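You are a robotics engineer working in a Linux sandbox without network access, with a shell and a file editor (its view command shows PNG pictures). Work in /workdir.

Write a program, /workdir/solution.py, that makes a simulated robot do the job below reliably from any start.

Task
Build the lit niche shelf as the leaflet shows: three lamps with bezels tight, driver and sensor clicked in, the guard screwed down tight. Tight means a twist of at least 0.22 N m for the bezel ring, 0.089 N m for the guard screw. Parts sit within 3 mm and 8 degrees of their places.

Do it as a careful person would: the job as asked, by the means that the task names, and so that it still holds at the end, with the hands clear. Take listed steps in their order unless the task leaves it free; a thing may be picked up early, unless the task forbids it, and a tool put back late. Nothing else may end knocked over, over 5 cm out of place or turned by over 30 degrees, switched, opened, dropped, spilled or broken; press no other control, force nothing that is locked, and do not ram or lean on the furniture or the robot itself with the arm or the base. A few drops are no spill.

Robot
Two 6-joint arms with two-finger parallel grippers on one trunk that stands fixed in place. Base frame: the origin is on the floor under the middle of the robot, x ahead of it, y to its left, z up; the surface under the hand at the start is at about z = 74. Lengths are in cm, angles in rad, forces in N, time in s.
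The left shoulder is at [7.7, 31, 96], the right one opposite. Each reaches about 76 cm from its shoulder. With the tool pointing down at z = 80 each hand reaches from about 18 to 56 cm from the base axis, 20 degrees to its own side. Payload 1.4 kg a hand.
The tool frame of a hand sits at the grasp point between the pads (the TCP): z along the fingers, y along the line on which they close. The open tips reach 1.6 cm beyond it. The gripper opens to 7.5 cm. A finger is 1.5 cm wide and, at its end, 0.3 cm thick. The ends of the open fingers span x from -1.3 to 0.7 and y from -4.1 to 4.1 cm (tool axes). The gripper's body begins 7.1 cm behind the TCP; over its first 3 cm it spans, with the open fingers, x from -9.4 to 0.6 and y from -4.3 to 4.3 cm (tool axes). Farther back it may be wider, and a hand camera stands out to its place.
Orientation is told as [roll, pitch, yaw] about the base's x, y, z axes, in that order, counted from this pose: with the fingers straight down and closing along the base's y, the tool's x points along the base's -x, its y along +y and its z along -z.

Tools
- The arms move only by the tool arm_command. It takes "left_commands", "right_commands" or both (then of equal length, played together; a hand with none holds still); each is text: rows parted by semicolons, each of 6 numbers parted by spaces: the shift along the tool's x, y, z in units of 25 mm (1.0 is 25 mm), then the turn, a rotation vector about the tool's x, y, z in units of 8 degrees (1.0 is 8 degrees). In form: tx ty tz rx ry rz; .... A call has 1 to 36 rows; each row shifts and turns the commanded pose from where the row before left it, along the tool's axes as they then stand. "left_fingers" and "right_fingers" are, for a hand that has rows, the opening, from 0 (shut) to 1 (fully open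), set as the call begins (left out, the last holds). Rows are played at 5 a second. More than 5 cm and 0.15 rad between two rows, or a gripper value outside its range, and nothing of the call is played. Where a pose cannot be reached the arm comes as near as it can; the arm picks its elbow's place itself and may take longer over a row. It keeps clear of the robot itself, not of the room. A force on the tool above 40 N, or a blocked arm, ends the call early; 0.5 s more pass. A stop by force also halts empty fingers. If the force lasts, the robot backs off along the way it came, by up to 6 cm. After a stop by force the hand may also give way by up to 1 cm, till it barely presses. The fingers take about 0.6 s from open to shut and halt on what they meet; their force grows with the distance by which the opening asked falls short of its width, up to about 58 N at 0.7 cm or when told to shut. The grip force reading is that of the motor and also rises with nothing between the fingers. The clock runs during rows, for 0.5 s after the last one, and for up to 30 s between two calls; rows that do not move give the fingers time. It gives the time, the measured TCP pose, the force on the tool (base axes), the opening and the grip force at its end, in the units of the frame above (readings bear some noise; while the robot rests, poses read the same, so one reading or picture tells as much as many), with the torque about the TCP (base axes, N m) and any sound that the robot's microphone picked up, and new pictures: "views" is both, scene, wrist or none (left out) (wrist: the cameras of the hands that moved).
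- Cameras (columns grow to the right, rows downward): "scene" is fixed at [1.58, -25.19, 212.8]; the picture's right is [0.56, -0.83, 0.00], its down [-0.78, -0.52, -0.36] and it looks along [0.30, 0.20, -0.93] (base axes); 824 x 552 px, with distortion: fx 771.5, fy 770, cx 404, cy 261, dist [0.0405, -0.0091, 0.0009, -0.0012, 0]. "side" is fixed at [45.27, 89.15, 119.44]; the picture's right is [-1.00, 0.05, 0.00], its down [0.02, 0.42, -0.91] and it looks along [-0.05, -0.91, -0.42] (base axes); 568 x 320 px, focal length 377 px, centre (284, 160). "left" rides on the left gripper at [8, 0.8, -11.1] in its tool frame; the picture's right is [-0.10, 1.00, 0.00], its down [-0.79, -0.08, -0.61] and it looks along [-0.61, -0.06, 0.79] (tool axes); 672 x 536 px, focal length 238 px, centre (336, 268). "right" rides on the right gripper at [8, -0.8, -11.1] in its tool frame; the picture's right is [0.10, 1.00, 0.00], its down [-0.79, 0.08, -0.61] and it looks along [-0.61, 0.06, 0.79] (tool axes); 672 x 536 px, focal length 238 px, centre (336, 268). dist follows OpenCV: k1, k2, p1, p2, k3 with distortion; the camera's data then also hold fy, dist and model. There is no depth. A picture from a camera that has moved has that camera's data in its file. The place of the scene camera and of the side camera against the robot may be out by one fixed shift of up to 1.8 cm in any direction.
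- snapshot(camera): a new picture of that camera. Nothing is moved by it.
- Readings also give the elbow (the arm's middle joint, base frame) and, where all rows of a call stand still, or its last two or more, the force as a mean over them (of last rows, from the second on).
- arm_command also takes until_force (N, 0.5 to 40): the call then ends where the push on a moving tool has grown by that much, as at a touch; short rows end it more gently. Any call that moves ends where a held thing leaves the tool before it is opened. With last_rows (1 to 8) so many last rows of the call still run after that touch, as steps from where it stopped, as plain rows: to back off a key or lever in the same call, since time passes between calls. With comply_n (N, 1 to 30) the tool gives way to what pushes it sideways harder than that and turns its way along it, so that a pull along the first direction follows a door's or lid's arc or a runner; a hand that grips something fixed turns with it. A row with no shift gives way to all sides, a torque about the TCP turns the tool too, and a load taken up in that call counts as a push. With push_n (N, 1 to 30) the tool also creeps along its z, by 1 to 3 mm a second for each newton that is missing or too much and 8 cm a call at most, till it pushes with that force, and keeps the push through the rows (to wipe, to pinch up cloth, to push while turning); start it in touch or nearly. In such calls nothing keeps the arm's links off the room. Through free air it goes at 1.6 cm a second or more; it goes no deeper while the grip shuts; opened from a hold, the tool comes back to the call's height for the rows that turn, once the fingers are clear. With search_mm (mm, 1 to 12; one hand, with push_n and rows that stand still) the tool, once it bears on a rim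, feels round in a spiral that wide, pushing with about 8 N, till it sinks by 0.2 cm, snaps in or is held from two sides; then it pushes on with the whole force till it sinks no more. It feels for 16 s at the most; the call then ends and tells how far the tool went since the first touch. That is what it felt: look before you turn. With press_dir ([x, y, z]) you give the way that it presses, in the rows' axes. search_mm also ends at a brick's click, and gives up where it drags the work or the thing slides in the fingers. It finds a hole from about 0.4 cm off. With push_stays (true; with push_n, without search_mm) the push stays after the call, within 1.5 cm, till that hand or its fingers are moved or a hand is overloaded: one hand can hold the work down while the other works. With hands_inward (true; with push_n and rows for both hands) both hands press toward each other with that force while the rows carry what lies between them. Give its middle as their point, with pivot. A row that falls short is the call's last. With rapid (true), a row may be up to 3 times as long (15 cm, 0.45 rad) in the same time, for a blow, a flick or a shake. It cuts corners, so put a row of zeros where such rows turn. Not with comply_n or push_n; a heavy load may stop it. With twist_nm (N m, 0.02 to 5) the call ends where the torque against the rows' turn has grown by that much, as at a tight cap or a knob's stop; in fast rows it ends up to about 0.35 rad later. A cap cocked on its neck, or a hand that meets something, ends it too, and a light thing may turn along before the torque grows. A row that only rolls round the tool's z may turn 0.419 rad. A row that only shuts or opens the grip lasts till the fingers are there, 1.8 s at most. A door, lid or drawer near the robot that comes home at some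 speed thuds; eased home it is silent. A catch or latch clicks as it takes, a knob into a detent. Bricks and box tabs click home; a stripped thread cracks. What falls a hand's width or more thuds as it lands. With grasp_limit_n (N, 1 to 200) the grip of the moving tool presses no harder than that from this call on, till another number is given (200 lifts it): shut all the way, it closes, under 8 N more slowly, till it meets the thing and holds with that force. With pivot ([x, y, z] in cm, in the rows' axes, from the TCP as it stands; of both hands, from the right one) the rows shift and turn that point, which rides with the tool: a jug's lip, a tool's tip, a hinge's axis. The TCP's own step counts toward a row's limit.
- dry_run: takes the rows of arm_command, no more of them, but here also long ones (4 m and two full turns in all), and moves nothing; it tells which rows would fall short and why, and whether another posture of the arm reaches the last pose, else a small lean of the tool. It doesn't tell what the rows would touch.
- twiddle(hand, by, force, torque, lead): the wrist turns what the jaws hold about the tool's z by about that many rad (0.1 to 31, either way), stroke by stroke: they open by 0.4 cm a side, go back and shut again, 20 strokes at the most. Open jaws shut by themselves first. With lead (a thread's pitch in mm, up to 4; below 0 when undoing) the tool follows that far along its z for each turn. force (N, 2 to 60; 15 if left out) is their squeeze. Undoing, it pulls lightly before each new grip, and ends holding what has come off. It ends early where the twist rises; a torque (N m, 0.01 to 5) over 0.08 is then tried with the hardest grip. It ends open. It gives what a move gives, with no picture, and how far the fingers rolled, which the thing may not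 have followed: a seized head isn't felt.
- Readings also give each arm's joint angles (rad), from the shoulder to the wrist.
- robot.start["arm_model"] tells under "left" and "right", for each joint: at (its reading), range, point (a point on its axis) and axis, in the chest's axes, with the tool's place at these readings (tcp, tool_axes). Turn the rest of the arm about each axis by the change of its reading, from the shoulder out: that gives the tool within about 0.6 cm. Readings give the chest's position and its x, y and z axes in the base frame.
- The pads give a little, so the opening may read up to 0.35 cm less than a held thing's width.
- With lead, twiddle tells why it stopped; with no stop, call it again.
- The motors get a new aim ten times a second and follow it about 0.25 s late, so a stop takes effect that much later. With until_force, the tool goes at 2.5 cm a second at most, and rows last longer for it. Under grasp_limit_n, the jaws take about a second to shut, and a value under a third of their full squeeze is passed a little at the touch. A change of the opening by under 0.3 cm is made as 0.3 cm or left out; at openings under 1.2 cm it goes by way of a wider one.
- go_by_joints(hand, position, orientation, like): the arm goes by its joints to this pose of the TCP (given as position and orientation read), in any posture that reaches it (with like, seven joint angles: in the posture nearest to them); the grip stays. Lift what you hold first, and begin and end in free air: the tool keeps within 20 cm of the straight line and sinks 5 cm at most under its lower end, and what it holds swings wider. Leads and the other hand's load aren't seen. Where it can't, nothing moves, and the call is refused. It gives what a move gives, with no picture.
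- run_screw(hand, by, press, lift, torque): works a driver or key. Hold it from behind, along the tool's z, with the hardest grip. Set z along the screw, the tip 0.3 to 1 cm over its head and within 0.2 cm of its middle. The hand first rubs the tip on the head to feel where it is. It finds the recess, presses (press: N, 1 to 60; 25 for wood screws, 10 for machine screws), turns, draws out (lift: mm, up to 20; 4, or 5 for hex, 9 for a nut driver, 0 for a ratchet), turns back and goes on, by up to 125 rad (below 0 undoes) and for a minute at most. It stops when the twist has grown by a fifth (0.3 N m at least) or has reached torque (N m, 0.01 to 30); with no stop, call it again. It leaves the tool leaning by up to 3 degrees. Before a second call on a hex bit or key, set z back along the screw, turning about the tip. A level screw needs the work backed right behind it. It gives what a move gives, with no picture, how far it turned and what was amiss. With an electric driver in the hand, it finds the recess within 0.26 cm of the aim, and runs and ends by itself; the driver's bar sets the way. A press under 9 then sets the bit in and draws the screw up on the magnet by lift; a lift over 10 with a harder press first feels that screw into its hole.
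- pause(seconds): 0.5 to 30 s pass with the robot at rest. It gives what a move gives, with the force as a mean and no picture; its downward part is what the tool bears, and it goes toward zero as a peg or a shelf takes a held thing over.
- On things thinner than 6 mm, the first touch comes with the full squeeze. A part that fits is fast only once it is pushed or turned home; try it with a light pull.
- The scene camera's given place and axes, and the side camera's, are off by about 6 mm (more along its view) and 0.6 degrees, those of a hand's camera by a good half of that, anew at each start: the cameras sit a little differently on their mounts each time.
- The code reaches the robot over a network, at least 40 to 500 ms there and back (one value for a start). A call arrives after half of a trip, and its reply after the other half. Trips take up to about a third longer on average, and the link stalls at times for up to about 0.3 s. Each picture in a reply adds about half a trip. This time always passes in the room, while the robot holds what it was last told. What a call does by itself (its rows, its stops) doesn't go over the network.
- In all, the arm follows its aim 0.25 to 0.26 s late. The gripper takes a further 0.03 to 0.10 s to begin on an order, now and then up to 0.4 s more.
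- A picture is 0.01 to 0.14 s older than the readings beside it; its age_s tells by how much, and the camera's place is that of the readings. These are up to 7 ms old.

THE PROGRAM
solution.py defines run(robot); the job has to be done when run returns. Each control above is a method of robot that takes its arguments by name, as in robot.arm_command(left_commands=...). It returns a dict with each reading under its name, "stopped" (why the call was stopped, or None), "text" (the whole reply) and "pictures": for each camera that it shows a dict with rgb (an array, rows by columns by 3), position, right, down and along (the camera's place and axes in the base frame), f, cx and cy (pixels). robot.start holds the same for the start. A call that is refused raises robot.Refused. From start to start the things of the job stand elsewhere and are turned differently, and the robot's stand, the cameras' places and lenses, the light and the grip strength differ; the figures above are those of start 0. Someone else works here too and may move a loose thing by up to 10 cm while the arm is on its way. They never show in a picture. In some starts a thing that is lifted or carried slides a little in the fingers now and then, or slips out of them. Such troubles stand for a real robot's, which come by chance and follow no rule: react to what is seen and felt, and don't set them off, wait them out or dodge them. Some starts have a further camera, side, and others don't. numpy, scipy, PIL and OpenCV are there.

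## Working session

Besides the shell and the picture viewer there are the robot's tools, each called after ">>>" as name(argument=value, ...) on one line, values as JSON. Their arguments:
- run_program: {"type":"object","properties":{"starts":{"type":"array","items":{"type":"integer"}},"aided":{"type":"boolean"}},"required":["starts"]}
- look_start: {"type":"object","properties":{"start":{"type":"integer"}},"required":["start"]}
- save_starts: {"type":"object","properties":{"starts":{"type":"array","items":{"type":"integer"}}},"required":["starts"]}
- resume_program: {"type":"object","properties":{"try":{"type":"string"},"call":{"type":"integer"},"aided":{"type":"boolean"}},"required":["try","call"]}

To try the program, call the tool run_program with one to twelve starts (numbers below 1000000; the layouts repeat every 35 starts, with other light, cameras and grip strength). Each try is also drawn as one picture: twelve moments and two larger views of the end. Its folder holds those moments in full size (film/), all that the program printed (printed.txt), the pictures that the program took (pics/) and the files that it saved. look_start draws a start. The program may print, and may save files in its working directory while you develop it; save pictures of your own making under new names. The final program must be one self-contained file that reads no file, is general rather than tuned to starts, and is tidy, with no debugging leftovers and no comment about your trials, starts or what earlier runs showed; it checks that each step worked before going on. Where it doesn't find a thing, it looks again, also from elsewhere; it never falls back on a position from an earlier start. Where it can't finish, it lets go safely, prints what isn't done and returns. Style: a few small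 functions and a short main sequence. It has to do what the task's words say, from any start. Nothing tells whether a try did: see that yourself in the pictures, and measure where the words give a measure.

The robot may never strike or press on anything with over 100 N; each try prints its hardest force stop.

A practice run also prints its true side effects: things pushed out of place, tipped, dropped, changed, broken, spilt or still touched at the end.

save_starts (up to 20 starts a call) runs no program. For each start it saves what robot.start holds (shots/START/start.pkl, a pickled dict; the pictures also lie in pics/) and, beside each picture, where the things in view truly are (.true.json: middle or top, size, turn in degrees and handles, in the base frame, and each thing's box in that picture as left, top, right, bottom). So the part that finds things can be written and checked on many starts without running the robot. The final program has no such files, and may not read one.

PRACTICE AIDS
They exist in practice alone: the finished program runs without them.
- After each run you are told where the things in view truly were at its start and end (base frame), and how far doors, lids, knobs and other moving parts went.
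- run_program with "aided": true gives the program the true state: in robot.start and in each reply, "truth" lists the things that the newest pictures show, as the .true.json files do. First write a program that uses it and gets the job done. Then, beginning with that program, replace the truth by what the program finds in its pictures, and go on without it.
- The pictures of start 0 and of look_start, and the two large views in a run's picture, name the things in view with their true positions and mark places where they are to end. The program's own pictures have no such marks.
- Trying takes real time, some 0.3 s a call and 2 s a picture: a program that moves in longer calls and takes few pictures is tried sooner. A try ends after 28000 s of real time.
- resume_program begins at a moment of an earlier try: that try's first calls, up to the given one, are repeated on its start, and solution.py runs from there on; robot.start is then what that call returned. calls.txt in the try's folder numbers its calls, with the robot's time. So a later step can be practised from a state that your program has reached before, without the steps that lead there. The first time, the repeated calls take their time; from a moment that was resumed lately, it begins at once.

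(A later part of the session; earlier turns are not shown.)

```bash
cd /workdir && ls && wc -l src/*.py && cat src/a_geom.py src/b_vision.py
```

```text
b.sh
base0.py
build.py
cal1.pkl
cal1.py
cal2.py
crop.py
data.py
debug.py
dev.py
edge0.py
fing.py
fing2.py
kin.pkl
kin0.py
kv.py
layouts.pkl
mont.py
o.sh
pics
runs
shots
solution.py
src
src_old
start0
stiff.py
t1.py
t10.py
t11.py
t12.py
t13.py
t14.py
t15.py
t16.py
t17.py
t18.py
t19.py
t2.py
t20.py
t21.py
t22.py
t23.py
t24.py
t25.py
t26.py
t27.py
t28.py
t29.py
t3.py
t30.py
t31.py
t32.py
t33.py
t34.py
t4.py
t5.py
t6.py
t7.py
t8.py
t9.py
truth.py
v
views.pkl
vis0.py
x1.py
x10.py
x11.py
x12.py
x2.py
x3.py
x4.py
x5.py
x6.py
x7.py
x8.py
x9.py
x9base.py
xcommon.py
  159 src/a_geom.py
  184 src/b_vision.py
  185 src/c_models.py
  220 src/d_arm.py
  140 src/e_scene.py
  162 src/f_rig.py
   88 src/g_parts.py
  109 src/h_plan.py
 1247 total
from dataclasses import dataclass

import cv2
import numpy as np
from scipy.linalg import block_diag
from scipy.spatial.transform import Rotation

TABLE = 74.0
X, Y, Z = np.eye(3)
PI = np.pi


class Trouble(Exception):
    """A step did not work out."""


class Stopped(Trouble):
    """A move ended early."""


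# ---------------------------------------------------------------- poses (4 x 4, cm and rad)

def move(x=0.0, y=0.0, z=0.0):
    T = np.eye(4)
    T[:3, 3] = x, y, z
    return T


def turn(vector):
    T = np.eye(4)
    T[:3, :3] = cv2.Rodrigues(np.array(vector, float))[0]
    return T


def inv(T):
    out = np.eye(4)
    out[:3, :3] = T[:3, :3].T
    out[:3, 3] = -T[:3, 3] @ T[:3, :3]
    return out


def step_of(T):
    """Shift and rotation vector of a pose."""
    return np.r_[T[:3, 3], Rotation.from_matrix(T[:3, :3]).as_rotvec()]


def pose_of(step):
    return move(*step[:3]) @ turn(step[3:])


def carry(T, points):
    return np.asarray(points) @ T[:3, :3].T + T[:3, 3]


def carry_all(poses, points):
    return points @ np.swapaxes(poses[..., :3, :3], -1, -2) + poses[..., None, :3, 3]


def between(A, B, t):
    return A @ pose_of(t * step_of(inv(A) @ B))


def raised(T, height):
    return move(z=height) @ T


def norm(v):
    return np.linalg.norm(v, axis=-1)


def yaw_of(T):
    return np.arctan2(T[1, 0], T[0, 0])


def tilt_of(T):
    return np.arccos(np.clip(T[..., 2, 2], -1, 1))


def wrap(angle):
    return (angle + PI) % (2 * PI) - PI


def span(reach, step):
    n = round(reach / step)
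    return np.arange(-n, n + 1) * step


def shifted(T, xs, ys, zs=(0.0,)):
    """The pose, shifted over a grid in the base's axes."""
    grid = np.stack(np.meshgrid(xs, ys, zs), -1).reshape(-1, 3)
    poses = np.tile(T, (len(grid), 1, 1))
    poses[:, :3, 3] += grid
    return poses


def gap(T, half, points):
    """How far these points lie, seen from above, outside a rectangle round the pose."""
    c, s = np.cos(yaw_of(T)), np.sin(yaw_of(T))
    return norm(np.maximum(abs((points[..., :2] - T[:2, 3]) @ [[c, -s], [s, c]]) - half, 0))


def hand_at(point, yaw, tilt=0.0):
    """The tool at this point, fingers down, turned by `yaw` and then tilted so that its camera sinks."""
    return move(*point) @ turn(yaw * Z) @ turn(-tilt * Y) @ DOWN


# ---------------------------------------------------------------- the arms' kinematics

DOWN = np.diag([-1.0, 1.0, -1.0, 1.0])
SIDES = {"left": 1, "right": -1}
LOW = np.array([-2.58, -1.536, 0.30, -1.536, 0.035, -2.059])
HIGH = np.array([2.58, 2.059, 3.054, 1.536, 3.107, 2.059])
UPPER_ARM, FOREARM, WRIST, HAND = 26.4, np.array([24.5, 0, 6.0]), 7.4, np.array([4.4, 0, 16.63])


def links(q, sign):
    """The frames of the six joints, then that of the tool."""
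    out = [move(6, 30 * sign, 96) @ turn(-sign * q[0] * Z)]
    out.append(out[-1] @ move(2) @ turn(q[1] * Y))
    out.append(out[-1] @ move(z=UPPER_ARM) @ turn((q[2] - PI / 2) * Y))
    out.append(out[-1] @ move(*FOREARM) @ turn((q[3] - PI / 2) * Y))
    out.append(out[-1] @ move(z=-WRIST) @ turn(sign * (q[4] - PI / 2) * X))
    out.append(out[-1] @ turn(sign * q[5] * Z))
    return out + [out[-1] @ DOWN @ move(*HAND)]


def forward(q, sign):
    return links(q, sign)[-1]


def inverse(T, sign):
    """Joint angles for a pose or a stack of poses; the elbow's angle is negative where it is too far."""
    wrist = T[..., :3, 3] - T[..., :3, :3] @ HAND - [6, 30 * sign, 96]
    swing = np.arctan2(wrist[..., 1], wrist[..., 0])
    R = T[..., :3, :3] * [-1, 1, -1]
    c, s = np.cos(swing)[..., None], np.sin(swing)[..., None]
    ahead, across = c * R[..., 0, :] + s * R[..., 1, :], c * R[..., 1, :] - s * R[..., 0, :]
    pitch = np.arctan2(ahead[..., 2], R[..., 2, 2])
    lean = -np.arcsin(np.clip(across[..., 2], -1, 1))
    roll = np.arctan2(across[..., 0], across[..., 1])
    x = norm(wrist[..., :2]) - 2 + WRIST * np.sin(pitch)
    z = wrist[..., 2] + WRIST * np.cos(pitch)
    a, b = UPPER_ARM, norm(FOREARM)
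    cosine = (x * x + z * z - a * a - b * b) / (2 * a * b)
    bend = np.arccos(np.clip(cosine, -1, 1))
    shoulder = np.arctan2(x, z) - np.arctan2(b * np.sin(bend), a + b * np.cos(bend))
    elbow = np.where(cosine > 1, -cosine, bend + np.arctan2(FOREARM[2], FOREARM[0]))
    return np.stack([-sign * swing, shoulder, elbow, pitch - shoulder - elbow + PI, PI / 2 + sign * lean,
                     sign * roll], -1)


def jacobian(q, sign):
    """How the tool shifts (m) and turns for each joint, in the base's axes."""
    *joints, tool = links(q, sign)
    axes = [-sign * Z, Y, Y, Y, sign * X, sign * Z]
    axes = np.array([F[:3, :3] @ a for F, a in zip(joints, axes)])
    return np.r_[np.cross(axes, [(tool - F)[:3, 3] / 100 for F in joints]).T, axes.T]


# ---------------------------------------------------------------- pictures and edge models

class View:
    """A picture with the pose of its camera and a mask of what the gripper leaves free."""

    def __init__(self, picture, pose=None):
        self.rgb = picture["rgb"]
        self.image = cv2.GaussianBlur(self.rgb.astype(np.float32), (0, 0), 0.6)
        self.free = np.ones(self.rgb.shape[:2], np.float32)
        self.focal = np.array([picture["f"], picture.get("fy", picture["f"])])
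        self.centre = np.array([picture["cx"], picture["cy"]]) - 0.5
        self.dist = picture.get("dist")
        if pose is None:
            pose = move(*picture["position"])
            axes = np.array([picture["right"], picture["down"], picture["along"]]).T
            pose[:3, :3] = Rotation.from_matrix(axes).as_matrix()
        self.pose = pose

    @property
    def eye(self):
        return self.pose[:3, 3]

    def project(self, points):
        local = (points - self.eye) @ self.pose[:3, :3]
        u = local[..., :2] / np.maximum(local[..., 2:], 0.01)
        if self.dist is not None:
            k1, k2, p1, p2, k3 = self.dist
            x, y = u[..., 0], u[..., 1]
            r = x * x + y * y
            g = 1 + r * (k1 + r * (k2 + r * k3))
            u = np.stack([x * g + 2 * p1 * x * y + p2 * (r + 2 * x * x),
                          y * g + p1 * (r + 2 * y * y) + 2 * p2 * x * y], -1)
        return u * self.focal + self.centre

    def hide(self, points, margin=2):
        """Mask the outline of these points."""
        hull = cv2.convexHull(np.clip(self.project(points), -3000, 3000).round().astype(np.int32))
        cv2.fillConvexPoly(self.free, hull, 0)
        cv2.polylines(self.free, [hull], True, 0, 2 * margin + 1)


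def sample(image, pixels):
    """The image at these places; zero outside it."""
    flat = np.asarray(pixels, np.float32).reshape(-1, 2)
    padded = np.r_[flat, np.zeros((-len(flat) % 512, 2), np.float32)].reshape(-1, 512, 2)
    out = cv2.remap(image, padded, None, cv2.INTER_LINEAR).reshape((-1,) + image.shape[2:])
    return out[:len(flat)].reshape(pixels.shape[:-1] + image.shape[2:])


# An edge model has a row for each point: place, direction along the edge, direction across it,
# and the mix of red, green and blue that rises in that direction.
LIGHTER = np.array([0.6, 0.4, 0.0])
BLUER = np.array([0.0, 0.0, 1.0])
PALER = np.array([-1.15, 0.75, 0.75])


def arc(centre, radius, rises, n=32, start=0.0, end=2 * PI):
    a = start + (np.arange(n) + 0.5) / n * (end - start)
    out = np.c_[np.cos(a), np.sin(a), 0 * a]
    return np.c_[centre + radius * out, np.cross(Z, out), out, np.tile(rises, (n, 1))]


def line(a, b, across, rises, step=0.5):
    a, b = np.array(a, float), np.array(b, float)
    n = max(1, round(norm(b - a) / step))
    t = (np.arange(n)[:, None] + 0.5) / n
    return np.c_[a + t * (b - a), np.tile(np.r_[(b - a) / norm(b - a), across, rises], (n, 1))]


def rectangle(centre, x, y, rises, step=0.5, corner=0.15):
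    c = np.array(centre, float)
    sides = [line(c + s * x * X - (y - corner) * Y, c + s * x * X + (y - corner) * Y, s * X, rises, step) for s in (-1, 1)]
    sides += [line(c + s * y * Y - (x - corner) * X, c + s * y * Y + (x - corner) * X, s * Y, rises, step) for s in (-1, 1)]
    return np.vstack(sides)


def drum(eye, radius, top, bottom, rises, n=36):
    """The outline of a cylinder about z, seen from `eye`."""
    facing = np.arctan2(eye[1], eye[0])
    half = np.arccos(min(1, radius / (norm(eye[:2]) + 1e-9)))
    rows = []
    for z, seen in ((top, eye[2] > top), (bottom, eye[2] < bottom)):
        a, b = (half, 2 * PI - half) if seen else (-half, half)
        rows.append(arc(z * Z, radius, rises, round(n * (b - a) / 2 / PI), facing + a, facing + b))
    if half > 0.5:
        for a in (facing - half, facing + half):
            out = np.array([np.cos(a), np.sin(a), 0])
            rows.append(line(radius * out + top * Z, radius * out + bottom * Z, out, rises, 2 * PI * radius / n))
    return np.vstack(rows)


def placed(T, edges):
    return np.c_[carry(T, edges[:, :3]), edges[:, 3:6] @ T[:3, :3].T, edges[:, 6:9] @ T[:3, :3].T, edges[:, 9:]]


def unhidden(edges, eye, T, half, radius, height=3.0):
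    """The edge points that a prism with its top at `T` leaves in sight."""
    points = carry(inv(T), edges[:, :3])
    ways = carry(inv(T), eye) - points
    rays = points + np.geomspace(0.1, 5, 20)[:, None, None] * ways / norm(ways)[:, None]
    return edges[~((gap(move(), half, rays) < radius) & (abs(rays[..., 2] + height / 2) < height / 2)).any(0)]


def draw_edges(view, edges, poses):
    """Pixel, direction along and direction across for each edge point, at one pose or a stack of poses."""
    R = np.swapaxes(poses[..., :3, :3], -1, -2)
    points = carry_all(poses, edges[:, :3])
    u = view.project(points)
    along = view.project(points + 0.01 * edges[:, 3:6] @ R) - u
    along /= norm(along)[..., None] + 1e-12
    across = along[..., ::-1] * [1, -1]
    outward = view.project(points + 0.01 * edges[:, 6:9] @ R) - u
    return u, along, across * np.sign((across * outward).sum(-1, keepdims=True))


def find_edges(view, edges, T, reach):
    """For each edge point the best matching edge within reach: its pixel, its normal and a weight."""
    u, along, across = draw_edges(view, edges, T)
    s = np.arange(-reach - 1, reach + 1.01, 0.5)
    strip = u[:, None] + s[:, None] * across[:, None]
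    colours = sum(sample(view.image, strip + k * along[:, None]) for k in (-1, 0, 1)) / 3
    level = (colours * edges[:, None, 9:]).sum(-1)
    rise = level[:, 2:] - level[:, :-2]
    before, at, after, s = rise[:, :-2], rise[:, 1:-1], rise[:, 2:], s[2:-2]
    peaks = at * (at >= before) * (at >= after) * (sample(view.free, strip[:, 2:-2]) > 0.9)
    best = np.arange(len(u)), np.argmax(peaks * np.exp(-0.5 * (s / reach) ** 2), 1)
    offset = s[best[1]] + 0.25 * (before - after)[best] / np.minimum((before - 2 * at + after)[best], -1e-6)
    seen = (sample(view.free, u) > 0.9) & (sample(view.free, u + 3 * across) + sample(view.free, u - 3 * across) > 0.9)
    weight = np.minimum(peaks[best] / 15, 1) * (peaks[best] > 2.5) * seen
    return u + np.where(weight > 0, offset, 0)[:, None] * across, across, weight, seen


class Fit:
    """The pose at which a model's edges follow those of the pictures, and how well they do.

    `model` gives the edges for a place of the eye in its own frame. The pose is held to `guess` within
    `spread` (shifts and turns along `axes`, else along the guess's own axes).
    """

    def __init__(self, views, model, guess, spread, reaches=(5, 3, 2, 2), start=None, axes=None):
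        T, swell = (guess if start is None else start), 0.0
        prior = np.diag(np.r_[1 / np.array(spread, float) ** 2, 1 / 0.15 ** 2])
        if axes is not None:
            turned = np.eye(7)
            turned[:6, :6] = np.kron(np.eye(2), axes[:3, :3].T @ guess[:3, :3])
            prior = turned.T @ prior @ turned
        for reach in reaches:
            self.edges = [model(carry(inv(T), view.eye)) for view in views]
            matches = [find_edges(view, edges, T, reach) for view, edges in zip(views, self.edges)]
            weight, seen = (np.concatenate([match[k] for match in matches]) for k in (2, 3))
            for k in range(3):
                rows = np.vstack([self.misses(*each, T) for each in zip(views, self.edges, matches)])
                J, miss = rows[:, :7], rows[:, 7] - swell * rows[:, 6]
                w = weight / (1 + (miss / max(0.45, reach / (1.5 + 1.5 * k))) ** 2) ** 2 / 0.5 ** 2
                sure = J.T @ (J * w[:, None])
                back = np.r_[step_of(inv(T) @ guess), -swell]
                change = np.linalg.solve(sure + prior, J.T @ (w * miss) + prior @ back)
                T, swell = T @ pose_of(change[:6]), swell + change[6]
        self.pose, self.sure = T, sure[:6, :6]
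        self.agrees = (weight > 0) & (abs(miss) < 0.8)
        self.count = int(self.agrees.sum())
        self.share = self.count / max(seen.sum(), 1)
        self.score = (weight * np.exp(-(miss / 0.8) ** 2)).sum()

    @staticmethod
    def misses(view, edges, match, T):
        """For each edge point: how its miss depends on the pose and on the glare of light areas, then the miss."""
        found, across = match[:2]
        points = carry(T, edges[:, :3])
        u = view.project(points)
        slope = np.stack([((view.project(points + 1e-3 * a) - u) * across).sum(1) * 1e3 for a in T[:3, :3].T], 1)
        return np.c_[slope, np.cross(edges[:, :3], slope), np.sign(edges[:, 9:].sum(1)), ((found - u) * across).sum(1)]


def edge_scores(view, edges, poses, blur=1.5):
    """How well the picture's edges follow the model at each of these poses."""
    u, _, across = draw_edges(view, edges, poses)
    image = cv2.GaussianBlur(view.image, (0, 0), blur)
    ahead, behind = u + blur * across, u - blur * across
    rise = ((sample(image, ahead) - sample(image, behind)) * edges[:, 9:]).sum(-1)
    free = np.minimum(sample(view.free, ahead), sample(view.free, behind)) > 0.9
    return (np.tanh(rise / 20) * free).sum(-1)
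```

```bash
cd /workdir && cat src/c_models.py src/d_arm.py
```

```text
# ---------------------------------------------------------------- shapes of the gripper and the shelf

CAMERA = {"left": pose_of([8.04, 0.785, -11.13, -0.496, -0.548, 1.601]),
          "right": pose_of([8.04, -0.785, -11.13, -0.533, -0.484, 1.415])}
FINGER_INSIDE = np.array([[0.45, 0.02, 1.55], [-0.55, 0.02, 1.51], [-0.87, 0.02, 1.27], [-1.11, 0.02, 0.92],
                          [-1.61, 0.03, 0.33], [-2.13, 0.04, -0.24], [-2.9, 0.09, -1.08], [-3.66, 0.15, -1.89],
                          [-4.43, 0.2, -2.74]])
FINGER_OUTSIDE = np.array([[0.52, 0.3, 1.34], [0.52, 0.43, 0.69], [0.53, 0.55, 0.0], [0.55, 0.69, -0.81],
                           [0.55, 0.83, -1.39], [0.58, 1.04, -1.93], [0.59, 1.43, -2.86], [0.58, 1.93, -4.04],
                           [0.55, 2.24, -4.71], [0.47, 2.5, -5.41]])
FINGER_ROOT = np.array([[0.5, 2.6, -7.0], [0.5, 0.3, -7.0], [-7.0, 0.3, -5.5]])


def on_finger(points, width, sign):
    return (np.asarray(points) + width / 2 * Y) * [1, sign, 1]


def hand_points(width):
    """Points on the fingers, the gripper's body and its camera."""
    sides = ((1.55, -0.55, 0.3), (1.0, -1.05, 0.4), (0.2, -1.7, 0.55), (-1.1, -2.9, 0.8), (-2.8, -4.4, 1.4), (-5.5, -7, 2.5))
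    finger = [p for z, x, y in sides for p in ([0.53, y, z], [x, 0.25, z], [0.53, 0, z])]
    body = [[x, y, -7.1] for x in (-9.4, -4.4, 0.6) for y in (-4.3, 0, 4.3)]
    camera = [[x, y, z] for x, z in ((9.3, -11.8), (6.6, -10.2)) for y in (-2.2, 0, 2.2)]
    return np.vstack([on_finger(finger, width, 1), on_finger(finger, width, -1), body, camera])


def finger_edges(width):
    rows = []
    for sign in (-1, 1):
        for outline, across in ((FINGER_INSIDE, -Y), (FINGER_OUTSIDE, Y)):
            p = on_finger(outline, width, sign)
            rows += [line(a, b, sign * across, LIGHTER, 0.2) for a, b in zip(p, p[1:])]
        rows.append(line(*on_finger([[0.51, 0.05, 1.55], [0.51, 0.25, 1.55]], width, sign), X + Z, LIGHTER, 0.07))
    return np.vstack(rows)


LAMPS = [np.array([x, -4.2, 0]) for x in (-9.6, 0, 9.6)]
KEY = np.array([0, 3.7, 0])
POCKET = np.array([-3.2, 4.8, 0])
SCREW_HOLES = [POCKET + 7.3 * s * X for s in (-1, 1)]
SENSOR_HOLE = np.array([10.8, 4.8, 0])
SHELF_TOP = TABLE + 2.8


def shelf_edges():
    rows = [arc(c, 2.635, LIGHTER) for c in LAMPS] + [arc(c + KEY, 0.315, LIGHTER, 8) for c in LAMPS]
    rows += [arc(c, 0.21, LIGHTER, 8) for c in SCREW_HOLES] + [arc(SENSOR_HOLE, 0.81, LIGHTER, 16)]
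    rows += [rectangle(POCKET, 5.535, 1.84, LIGHTER), rectangle([0, 0, 0], 15, 8.5, BLUER - 0.7 * X, 1.0, 0.5)]
    for s in (-1, 1):
        h = 0.155 * s
        rows += [line([a, 1.5 + h, 0], [b, 1.5 + h, 0], s * Y, -BLUER) for a, b in ((-9.2, -0.5), (0.5, 9.1))]
        rows += [line([x + h, a, 0], [x + h, b, 0], s * X, -BLUER, 0.3) for x, a, b in
                 ((-9.6, 0.1, 1.2), (0, 0.1, 1.2), (0, 1.8, 2.8), (9.6, 0.1, 1.2), (10.8, 1.8, 3.7))]
    return np.vstack(rows)


SHELF_EDGES = shelf_edges()


# ---------------------------------------------------------------- shapes of the parts; each has its top at z = 0

def housing_edges(eye):
    tab = [line([0.6 * s, 3.0, -1], [0.6 * s, 4.1, -1], s * X, -PALER, 0.14) for s in (-1, 1)]
    tab.append(line([-0.45, 4.2, -1], [0.45, 4.2, -1], Y, -PALER, 0.14))
    flange = arc([0, 0, -1], 2.9, -PALER, 48, PI / 2 + 0.25, 2.5 * PI - 0.25)
    return np.vstack([arc([0, 0, 0], 2.13, LIGHTER, 44), unhidden(np.vstack([flange] + tab), eye, move(), 0, 2.6)])


def module_edges(eye):
    marks = [rectangle([1.405 * s, 0, 0.01], 0.3, 0.11, LIGHTER, 0.12, 0.05) for s in (-1, 1)]
    return np.vstack([arc([0, 0, 0], 2.08, -PALER, 44), arc([0, 0, 0.03], 0.87, BLUER, 24)] + marks)


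def diffuser_edges(eye):
    return arc([0, 0, 0], 2.41, -PALER, 64)


def bezel_edges(eye):
    facing = np.arctan2(eye[1], eye[0])
    return np.vstack([drum(eye, 2.85, 0, -2.3, LIGHTER, 60), arc([0, 0, 0], 2.05, -LIGHTER, 16, facing - 1, facing + 1)])


def sensor_edges(eye):
    stem = unhidden(drum(eye, 0.76, -1.0, -2.2, -PALER, 24), eye, move(), 0, 1.15, 1.0)
    if eye[2] > 0:
        face = np.vstack([arc([0, 0, -0.02], 1.02, -PALER, 28), arc([0, 0, 0.03], 0.37, LIGHTER, 16)])
        return face if eye[2] > 0.6 * norm(eye) else np.r_[face, stem]
    flange = unhidden(arc([0, 0, -1.0], 1.05, -PALER, 28), eye, move(z=-1.0), 0, 0.85, 1.2)
    return np.r_[flange, arc([0, 0, -2.2], 0.76, -LIGHTER, 24)]


def driver_edges(eye):
    return np.vstack([rectangle([0, 0, 0], 5.5, 1.8, -PALER), rectangle([3.7, 0, 0], 0.8, 0.4, BLUER, 0.15, 0.08)])


def guard_edges(eye):
    top = rectangle([0, 0, 0], 5.85, 2.12, -PALER)
    top = top[abs(top[:, 1]) > 1.1]
    wall = ((eye - top[:, :3]) * top[:, 6:9]).sum(1) > 2
    foot = placed(move(z=-1.3), top[wall])
    top[wall, 9:], foot[:, 9:] = -LIGHTER, LIGHTER
    rows = [top, foot]
    for s in (-1, 1):
        rows += [line([x + 0.12 * s, -1.1, 0], [x + 0.12 * s, 1.1, 0], s * X, LIGHTER, 0.7) for x in span(4, 0.8)]
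        rows += [line([x - 0.05, 1.3 * s, 0], [x + 0.05, 1.3 * s, 0], s * Y, LIGHTER) for x in span(4, 0.8)]
        tab = [line([6.1 * s, y, -1.15], [8.1 * s, y, -1.15], y / 0.95 * Y, -PALER, 0.3) for y in (-0.95, 0.95)]
        tab.append(line([8.2 * s, -0.8, -1.15], [8.2 * s, 0.8, -1.15], s * X, -PALER, 0.25))
        rows.append(unhidden(np.vstack(tab), eye, move(), (5.85, 2.15), 0.1))
    return np.vstack(rows)


# Colours as lightness and blueness over the table's wood, then how far each may be off.
BLACK, METAL, GREY = (-1.0, 0.33, 0.45, 0.17), (0.0, 0.31, 0.45, 0.12), (-0.25, 0.37, 0.25, 0.12)
WHITE, CREAM, YELLOW = (0.36, 0.3, 0.22, 0.12), (0.36, 0.15, 0.16, 0.07), (0.2, -0.85, 0.3, 0.6)
SENSOR_TOP = (0.3, 0.4, 0.35, 0.3)
TABLE_WOOD, SHADED, ORANGE = (-0.05, 0.0, 0.22, 0.12), (-0.4, 0.02, 0.6, 0.17), (-0.15, -0.22, 0.4, 0.14)


@dataclass(eq=False)
class Kind:
    """A kind of part. Seen from above it is a rectangle of half sides `half`, grown by `radius`."""
    name: str
    radius: float
    height: float
    looks: list             # colours, each with the distances from the rectangle between which it shows
    edges: object
    width: float            # between the pads
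    depth: float            # how far the fingers reach down its sides
    seats: list = ()        # where its top belongs on the shelf
    entry: float = 0.0      # how far over its seat it meets the rim of its hole
    short: float = 0.0      # how far over its seat it stays till it is pressed or turned home
    ways: int = 0           # in how many turns it fits; 0 for all
    half: tuple = (0, 0)
    handles: tuple = ((0, 0),)
    weight: float = 0.0
    leans: float = 0.0      # how far it may lean where it lies
    lying: tuple = None     # the height of its top's middle and its tilt when it lies on its side

    def outline(self):
        a = np.arange(16) * PI / 8 + 0.01
        out = np.c_[np.cos(a), np.sin(a)]
        rim = np.c_[self.radius * out + np.sign(out) * self.half, 0 * a]
        return np.r_[rim, rim - self.height * Z]


def over(points, height):
    return [move(*point + height * Z) for point in points]


SHELF = Kind("shelf", 0.5, 2.8, [(ORANGE, 0, 0.3)], lambda eye: SHELF_EDGES, 4.68, 1.0,
             ways=1, half=(14.5, 8), handles=((0.1, 0.7),), weight=8.0)
HOUSING = Kind("lamp housing", 2.9, 2.6, [(BLACK, 0, 1.4), (METAL, 2.2, 2.6)], housing_edges, 4.88, 0.75,
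               over(LAMPS, 1.2), 1.4, ways=1, leans=0.35)
MODULE = Kind("light module", 2.1, 2.4, [(YELLOW, 0, 0.6), (WHITE, 1.2, 1.8)], module_edges, 4.1, 0.75,
              over(LAMPS, 2.1), 1.5, ways=2, leans=0.8)
DIFFUSER = Kind("diffuser", 2.45, 1.2, [(CREAM, 0, 2.2)], diffuser_edges, 4.76, 0.8, over(LAMPS, 2.4), 0.9,
                leans=0.3)
BEZEL = Kind("bezel ring", 2.85, 2.3, [(BLACK, 2.0, 2.7), (SHADED, 3.6, 4.2)], bezel_edges, 5.62, 1.2,
             over(LAMPS, 2.7), 2.0, 0.45, leans=0.3)
SENSOR = Kind("touch sensor", 1.1, 2.2, [(SENSOR_TOP, 0, 0.9), (SHADED, 1.6, 2.1), (SHADED, 1.6, 2.1)], sensor_edges,
              2.05, 0.55, over([SENSOR_HOLE], 1.0), 1.2, 0.4, leans=0.3, lying=(1.2, 1.45))
DRIVER = Kind("plug-in driver", 0.3, 3.2, [(WHITE, 0, 0.2)], driver_edges, 3.55, 0.8, over([POCKET], 1.0), 2.2, 0.5,
              ways=1, half=(5.2, 1.5), handles=((2.0, 0), (0, 0)))
GUARD = Kind("driver guard", 0.3, 1.3, [(GREY, 0, 0.2)], guard_edges, 4.25, 0.95, over([POCKET], 1.3), 1.0,
             ways=2, half=(5.55, 1.85), handles=((0, 0), (3, 0), (-3, 0)))
SCREW = Kind("guard screw", 0.4, 1.31, [], None, 0.8, 0.155, over(SCREW_HOLES, 0.46), 1.0, 0.75,
             lying=(0.45, 1.38))
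PARTS = [HOUSING, MODULE, DIFFUSER, BEZEL, SENSOR, DRIVER, GUARD, SCREW]


@dataclass(eq=False)
class Part:
    kind: Kind
    pose: np.ndarray

    @property
    def middle(self):
        return carry(self.pose, -self.kind.height / 2 * Z)

    def distance(self, points):
        """How far these points lie outside it, seen from above."""
        centre = move(*self.middle) @ turn(yaw_of(self.pose) * Z)
        return np.maximum(gap(centre, self.kind.half, points) - self.kind.radius, 0)


# ---------------------------------------------------------------- one arm

OPEN = 7.5
CLEAR = 81.3
STIFFNESS = np.array([80.0, 80.0, 80.0, 10.0, 10.0, 10.0])
BACKLASH = np.array([1.7, 0, 0, 0, 0, 0.5]) / 1000
# An arm's errors: the zeros of its six joints, then a shift and a tilt of the whole arm.
USUAL_ERRORS = np.array([0, 0.005, 0, 0, 0, 0, 0, 0, 0.3, 0, -0.012])
ERROR_SPREAD = np.array([0.012, 0.009, 0.009, 0.05, 0.035, 0.05, 3, 3, 3, 0.006, 0.006])


class Arm:
    """An arm with soft joints. `q` are its joints as read, `aim` as commanded, `pose` is where the tool truly is."""

    def __init__(self, robot, side):
        self.robot, self.side, self.sign = robot, side, SIDES[side]
        self.shoulder = np.array([6.0, 30 * self.sign])
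        self.mount = CAMERA[side]
        self.set_errors(USUAL_ERRORS)
        self.q, self.play, self.bias = None, np.zeros(6), np.zeros(6)
        self.load = None        # what it holds, as a part whose pose is in the tool's frame
        self.weight = 0.0
        self.parked = self.clicked = False
        self.read(robot.start)
        self.aim = self.q

    def set_errors(self, errors):
        middle = move(42, 20 * self.sign, 82)
        self.offset, self.frame = errors[:6], middle @ pose_of(np.r_[errors[6:], 0]) @ inv(middle)

    def first_doubt(self):
        """The covariance of its errors, which leave the tool within a centimetre or so in front of the robot."""
        sure = np.diag(1 / ERROR_SPREAD ** 2)
        for x, y in ((30, 10), (48, 10), (48, 35), (30, 45)):
            J = 100 * jacobian(inverse(hand_at([x, y * self.sign, 82], 0), self.sign), self.sign)[:3]
            J = np.c_[J, np.eye(3), np.cross([X, Y], [x - 42, (y - 20) * self.sign, 0]).T]
            sure += J.T @ J / 0.7 ** 2
        return np.linalg.inv(sure)

    def read(self, reply):
        tool = move(*reply[self.side + "_position"])
        tool[:3, :3] = Rotation.from_euler("xyz", reply[self.side + "_orientation"]).as_matrix()
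        q = inverse(tool @ DOWN, self.sign)
        if self.q is not None:
            self.play = np.clip(self.play + self.q - q, -BACKLASH, BACKLASH)
        self.q, self.reply = q, reply
        self.width, self.squeeze = reply[self.side + "_width"], reply[self.side + "_grasp_force"]

    def slack(self, q):
        """What the true joint angles have over the readings: zero errors and sag."""
        s, e, w, r = np.moveaxis(q[..., 1:5], -1, 0)
        reach = UPPER_ARM * np.sin(s) - FOREARM[0] * np.sin(-s - e) - FOREARM[2] * np.cos(s + e)
        return self.offset + np.stack([0 * s, 0.00026 * (reach - 33), 0 * s, 0.011 * np.sin(s + e + w),
                                       0.0107 * np.cos(r), 0 * s], -1)

    @property
    def joints(self):
        return self.q + self.slack(self.q) + self.play

    @property
    def pose(self):
        return self.frame @ forward(self.joints, self.sign)

    def margins(self, poses):
        """The angle that each joint has left at these poses, both in truth and as it is read."""
        q = inverse(inv(self.frame) @ poses, self.sign)
        both = np.array([q - self.slack(q), inverse(poses, self.sign)])
        return np.minimum(both - LOW, HIGH - both).min(0)

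    def within_reach(self, T):
        """The pose, drawn toward the shoulder as far as is needed."""
        back = np.r_[self.shoulder - T[:2, 3], 0] / norm(self.shoulder - T[:2, 3])
        while self.margins(T)[2] < 0.13 and norm(self.shoulder - T[:2, 3]) > 20:
            T = move(*0.2 * back) @ T
        return T

    def aim_at(self, T, push=0.0):
        """The joint command that brings the tool to a pose, where it then pushes down with this many N."""
        true = inverse(inv(self.frame) @ move(*T[:3, 3]) @ pose_of(self.bias) @ move(*-T[:3, 3]) @ T, self.sign)
        true[2] = max(true[2], 0.245)
        bend = jacobian(true, self.sign)[2] * (self.weight - push) / STIFFNESS
        return np.clip(true - self.slack(true) + bend, LOW + 0.005, HIGH - 0.005)

    def send(self, aims, width=None, rest=0, **options):
        """Command these joint angles one after the other."""
        rows = []
        for aim in aims:
            n = int(abs(aim - self.aim).max() / 0.25) + 1
            while True:
                poses = [forward(q, self.sign) for q in np.linspace(self.aim, aim, n + 1)]
                steps = np.array([step_of(inv(a) @ b) for a, b in zip(poses, poses[1:])])
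                excess = max(norm(steps[:, :3]).max() / 4, norm(steps[:, 3:]).max() / 0.14)
                if excess <= 1:
                    break
                n = int(n * excess) + 1
            rows += list(steps)
            self.aim = aim
        self.run_rows(rows + [np.zeros(6)] * rest, width, **options)

    def run_rows(self, rows, width=None, **options):
        self.parked = False
        if width is not None:
            options[self.side + "_fingers"] = float(np.clip(width / OPEN, 0, 1))
        rows = [" ".join(f"{v:.6f}" for v in row / np.repeat([2.5, np.radians(8)], 3)) for row in rows]
        for first in range(0, len(rows), 36):
            self.read(self.robot.arm_command(**{self.side + "_commands": ";".join(rows[first:first + 36])}, **options))
            trace("send", self)
            self.clicked |= "snap" in self.reply["text"] or "click" in self.reply["text"]
            if self.reply["stopped"] or "out of reach" in self.reply["text"]:
                self.aim = self.q
                raise Stopped(f"the {self.side} arm was stopped: {self.reply['stopped']}")

    def straight(self, goal, step=2.0, **options):
        here = self.pose
        whole = step_of(inv(here) @ goal)
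        n = int(max(norm(whole[:3]) / step, norm(whole[3:]) / 0.1)) + 1
        self.send([self.aim_at(between(here, goal, t)) for t in np.arange(1, n + 1) / n], **options)

    def aloft(self, T):
        """The pose, raised till the hand and its load clear all that stands on the table."""
        points = hand_points(self.width)
        if self.load:
            points = np.r_[points, carry(self.load.pose, self.load.kind.outline())]
        return self.within_reach(raised(T, max(0, CLEAR - carry(T, points)[:, 2].min())))

    def travel(self, goal, **options):
        """Go up, across and down."""
        here = self.pose
        whole = step_of(inv(here) @ goal)
        if norm(whole[3:]) < 0.1 and norm((goal - here)[:2, 3]) < 2.5 and goal[2, 3] > here[2, 3] - 1:
            return self.straight(goal, **options)
        ends = [inverse(self.aloft(T), self.sign) for T in (here, goal)]
        path = [self.aloft(forward(q, self.sign)) for q in np.linspace(*ends, int(abs(ends[1] - ends[0]).max() / 0.11) + 2)]
        path = [path[0]] * int(path[0][2, 3] > here[2, 3] + 1) + path + [path[-1]] * int(path[-1][2, 3] > goal[2, 3] + 1)
        self.bias = self.bias / 2
        self.send([self.aim_at(T) for T in path + [goal]], **options)

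    def lower(self, goal, height=1.0, **options):
        """Come down on a pose from above, always in the same way; gives the tool's miss."""
        heights = np.r_[height, np.linspace(height, 0, round(height / 0.55) + 1)]
        self.send([self.aim_at(raised(goal, z)) for z in heights], rest=1, **options)
        pose = self.pose
        return np.r_[(pose - goal)[:3, 3], goal[:3, :3] @ step_of(inv(goal) @ pose)[3:]]

    def rehearse(self, goal, within=0.05, tries=3):
        """Come down in free air, to learn by how much the tool misses."""
        for k in range(tries):
            miss = self.lower(goal)
            trace("rehearse", miss * [10, 10, 10, 57, 57, 57])
            good = norm(miss[:3] * [1, 1, 0.5]) < within
            self.bias = self.bias - np.clip(miss, -1, 1) * np.repeat([0.9, 0.6], 3) / (1 + 0.6 * k + good)
            if good:
                break

    def press(self, force, at=None, rest=1, **options):
        self.send([self.aim_at(self.pose if at is None else at, force)], rest=rest, **options)

    def open(self, width):
        self.send([], width=width, rest=2)

    def shut(self, force):
        """Close the fingers gently, then squeeze with this many N."""
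        self.send([], width=0, rest=4, grasp_limit_n=min(force, 12))
        for more in (0, 3, -3, 150):
            if self.squeeze > min(0.8 * force, 40) or self.width < 0.3:
                break
            self.send([], width=0, rest=2, grasp_limit_n=force + more)

    def jump(self, goal):
        """Go to a pose by the joints, which also makes the commanded pose known again after a stop."""
        self.bias = np.zeros(6)
        aim = self.aim_at(goal)
        told = forward(aim, self.sign)
        angles = Rotation.from_matrix((told @ DOWN)[:3, :3]).as_euler("xyz")
        self.read(self.robot.go_by_joints(hand=self.side, position=told[:3, 3].tolist(), orientation=angles.tolist()))
        self.aim = aim

    def park(self):
        """Go out of the scene camera's way."""
        if not self.parked:
            goal = hand_at([22, 50 * self.sign, 92], 0.8 * self.sign)
            if self.pose[2, 3] < 90:
                self.travel(raised(goal, -1))
            self.jump(goal)
            self.parked = True

    def viewpoint(self, point, swing=0.0, height=6.0):
        """A pose from which the hand's camera sees this point well."""
        way = point[:2] - self.shoulder
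        tilt = np.clip((norm(way) - 45) / 38, 0, 0.6)
        return self.within_reach(hand_at(point + height * Z, np.arctan2(way[1], way[0]) + swing, tilt))

    def look(self):
        self.send([], rest=1, views="wrist")
        view = View(self.reply["pictures"][self.side], self.pose @ self.mount)
        for sign in (-1, 1):
            for part in (np.r_[FINGER_INSIDE[:6], FINGER_OUTSIDE[:5]],
                         np.r_[FINGER_INSIDE[4:], FINGER_OUTSIDE[4:], FINGER_ROOT]):
                view.hide(carry(self.pose, on_finger(part, self.width, sign)))
        view.hide(carry(self.pose, [[x, y, -6.2] for x in (0.3, -40) for y in (-7, 7)] + [[6, y, -14] for y in (-7, 7)]))
        return view

    def outline(self):
        """Sets of points whose hulls cover the arm."""
        frames, cube = links(self.joints, self.sign), shifted(move(), *[(-4.5, 4.5)] * 3)[:, :3, 3]
        limbs = [np.r_[frames[a][:3, 3] + cube, frames[b][:3, 3] + cube] for a, b in ((0, 2), (2, 3), (3, 5))]
        return limbs + [carry(self.pose, [[x, y, z] for x, z in ((1, 2), (-10, -6), (11, -10), (0, -18)) for y in (-5.5, 5.5)])]

    def calibrate_camera(self, picture):
        """Find how the camera sits on the hand, from the outline of the fingers."""
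        view, edges = View(picture, CAMERA[self.side]), finger_edges(self.width)
        poses = shifted(move(), span(0.9, 0.1), span(0.9, 0.1), span(0.6, 0.3))
        start = poses[np.argmax(edge_scores(view, edges[::2], poses))]
        fit = Fit([view], lambda eye: edges, move(), [0.3] * 3 + [0.005] * 3, (5, 3, 2, 2, 2), start)
        trace("camera", self.side, fit.share, step_of(fit.pose))
        if fit.share > 0.75:
            self.mount = inv(fit.pose) @ CAMERA[self.side]
        return fit.share > 0.75
```

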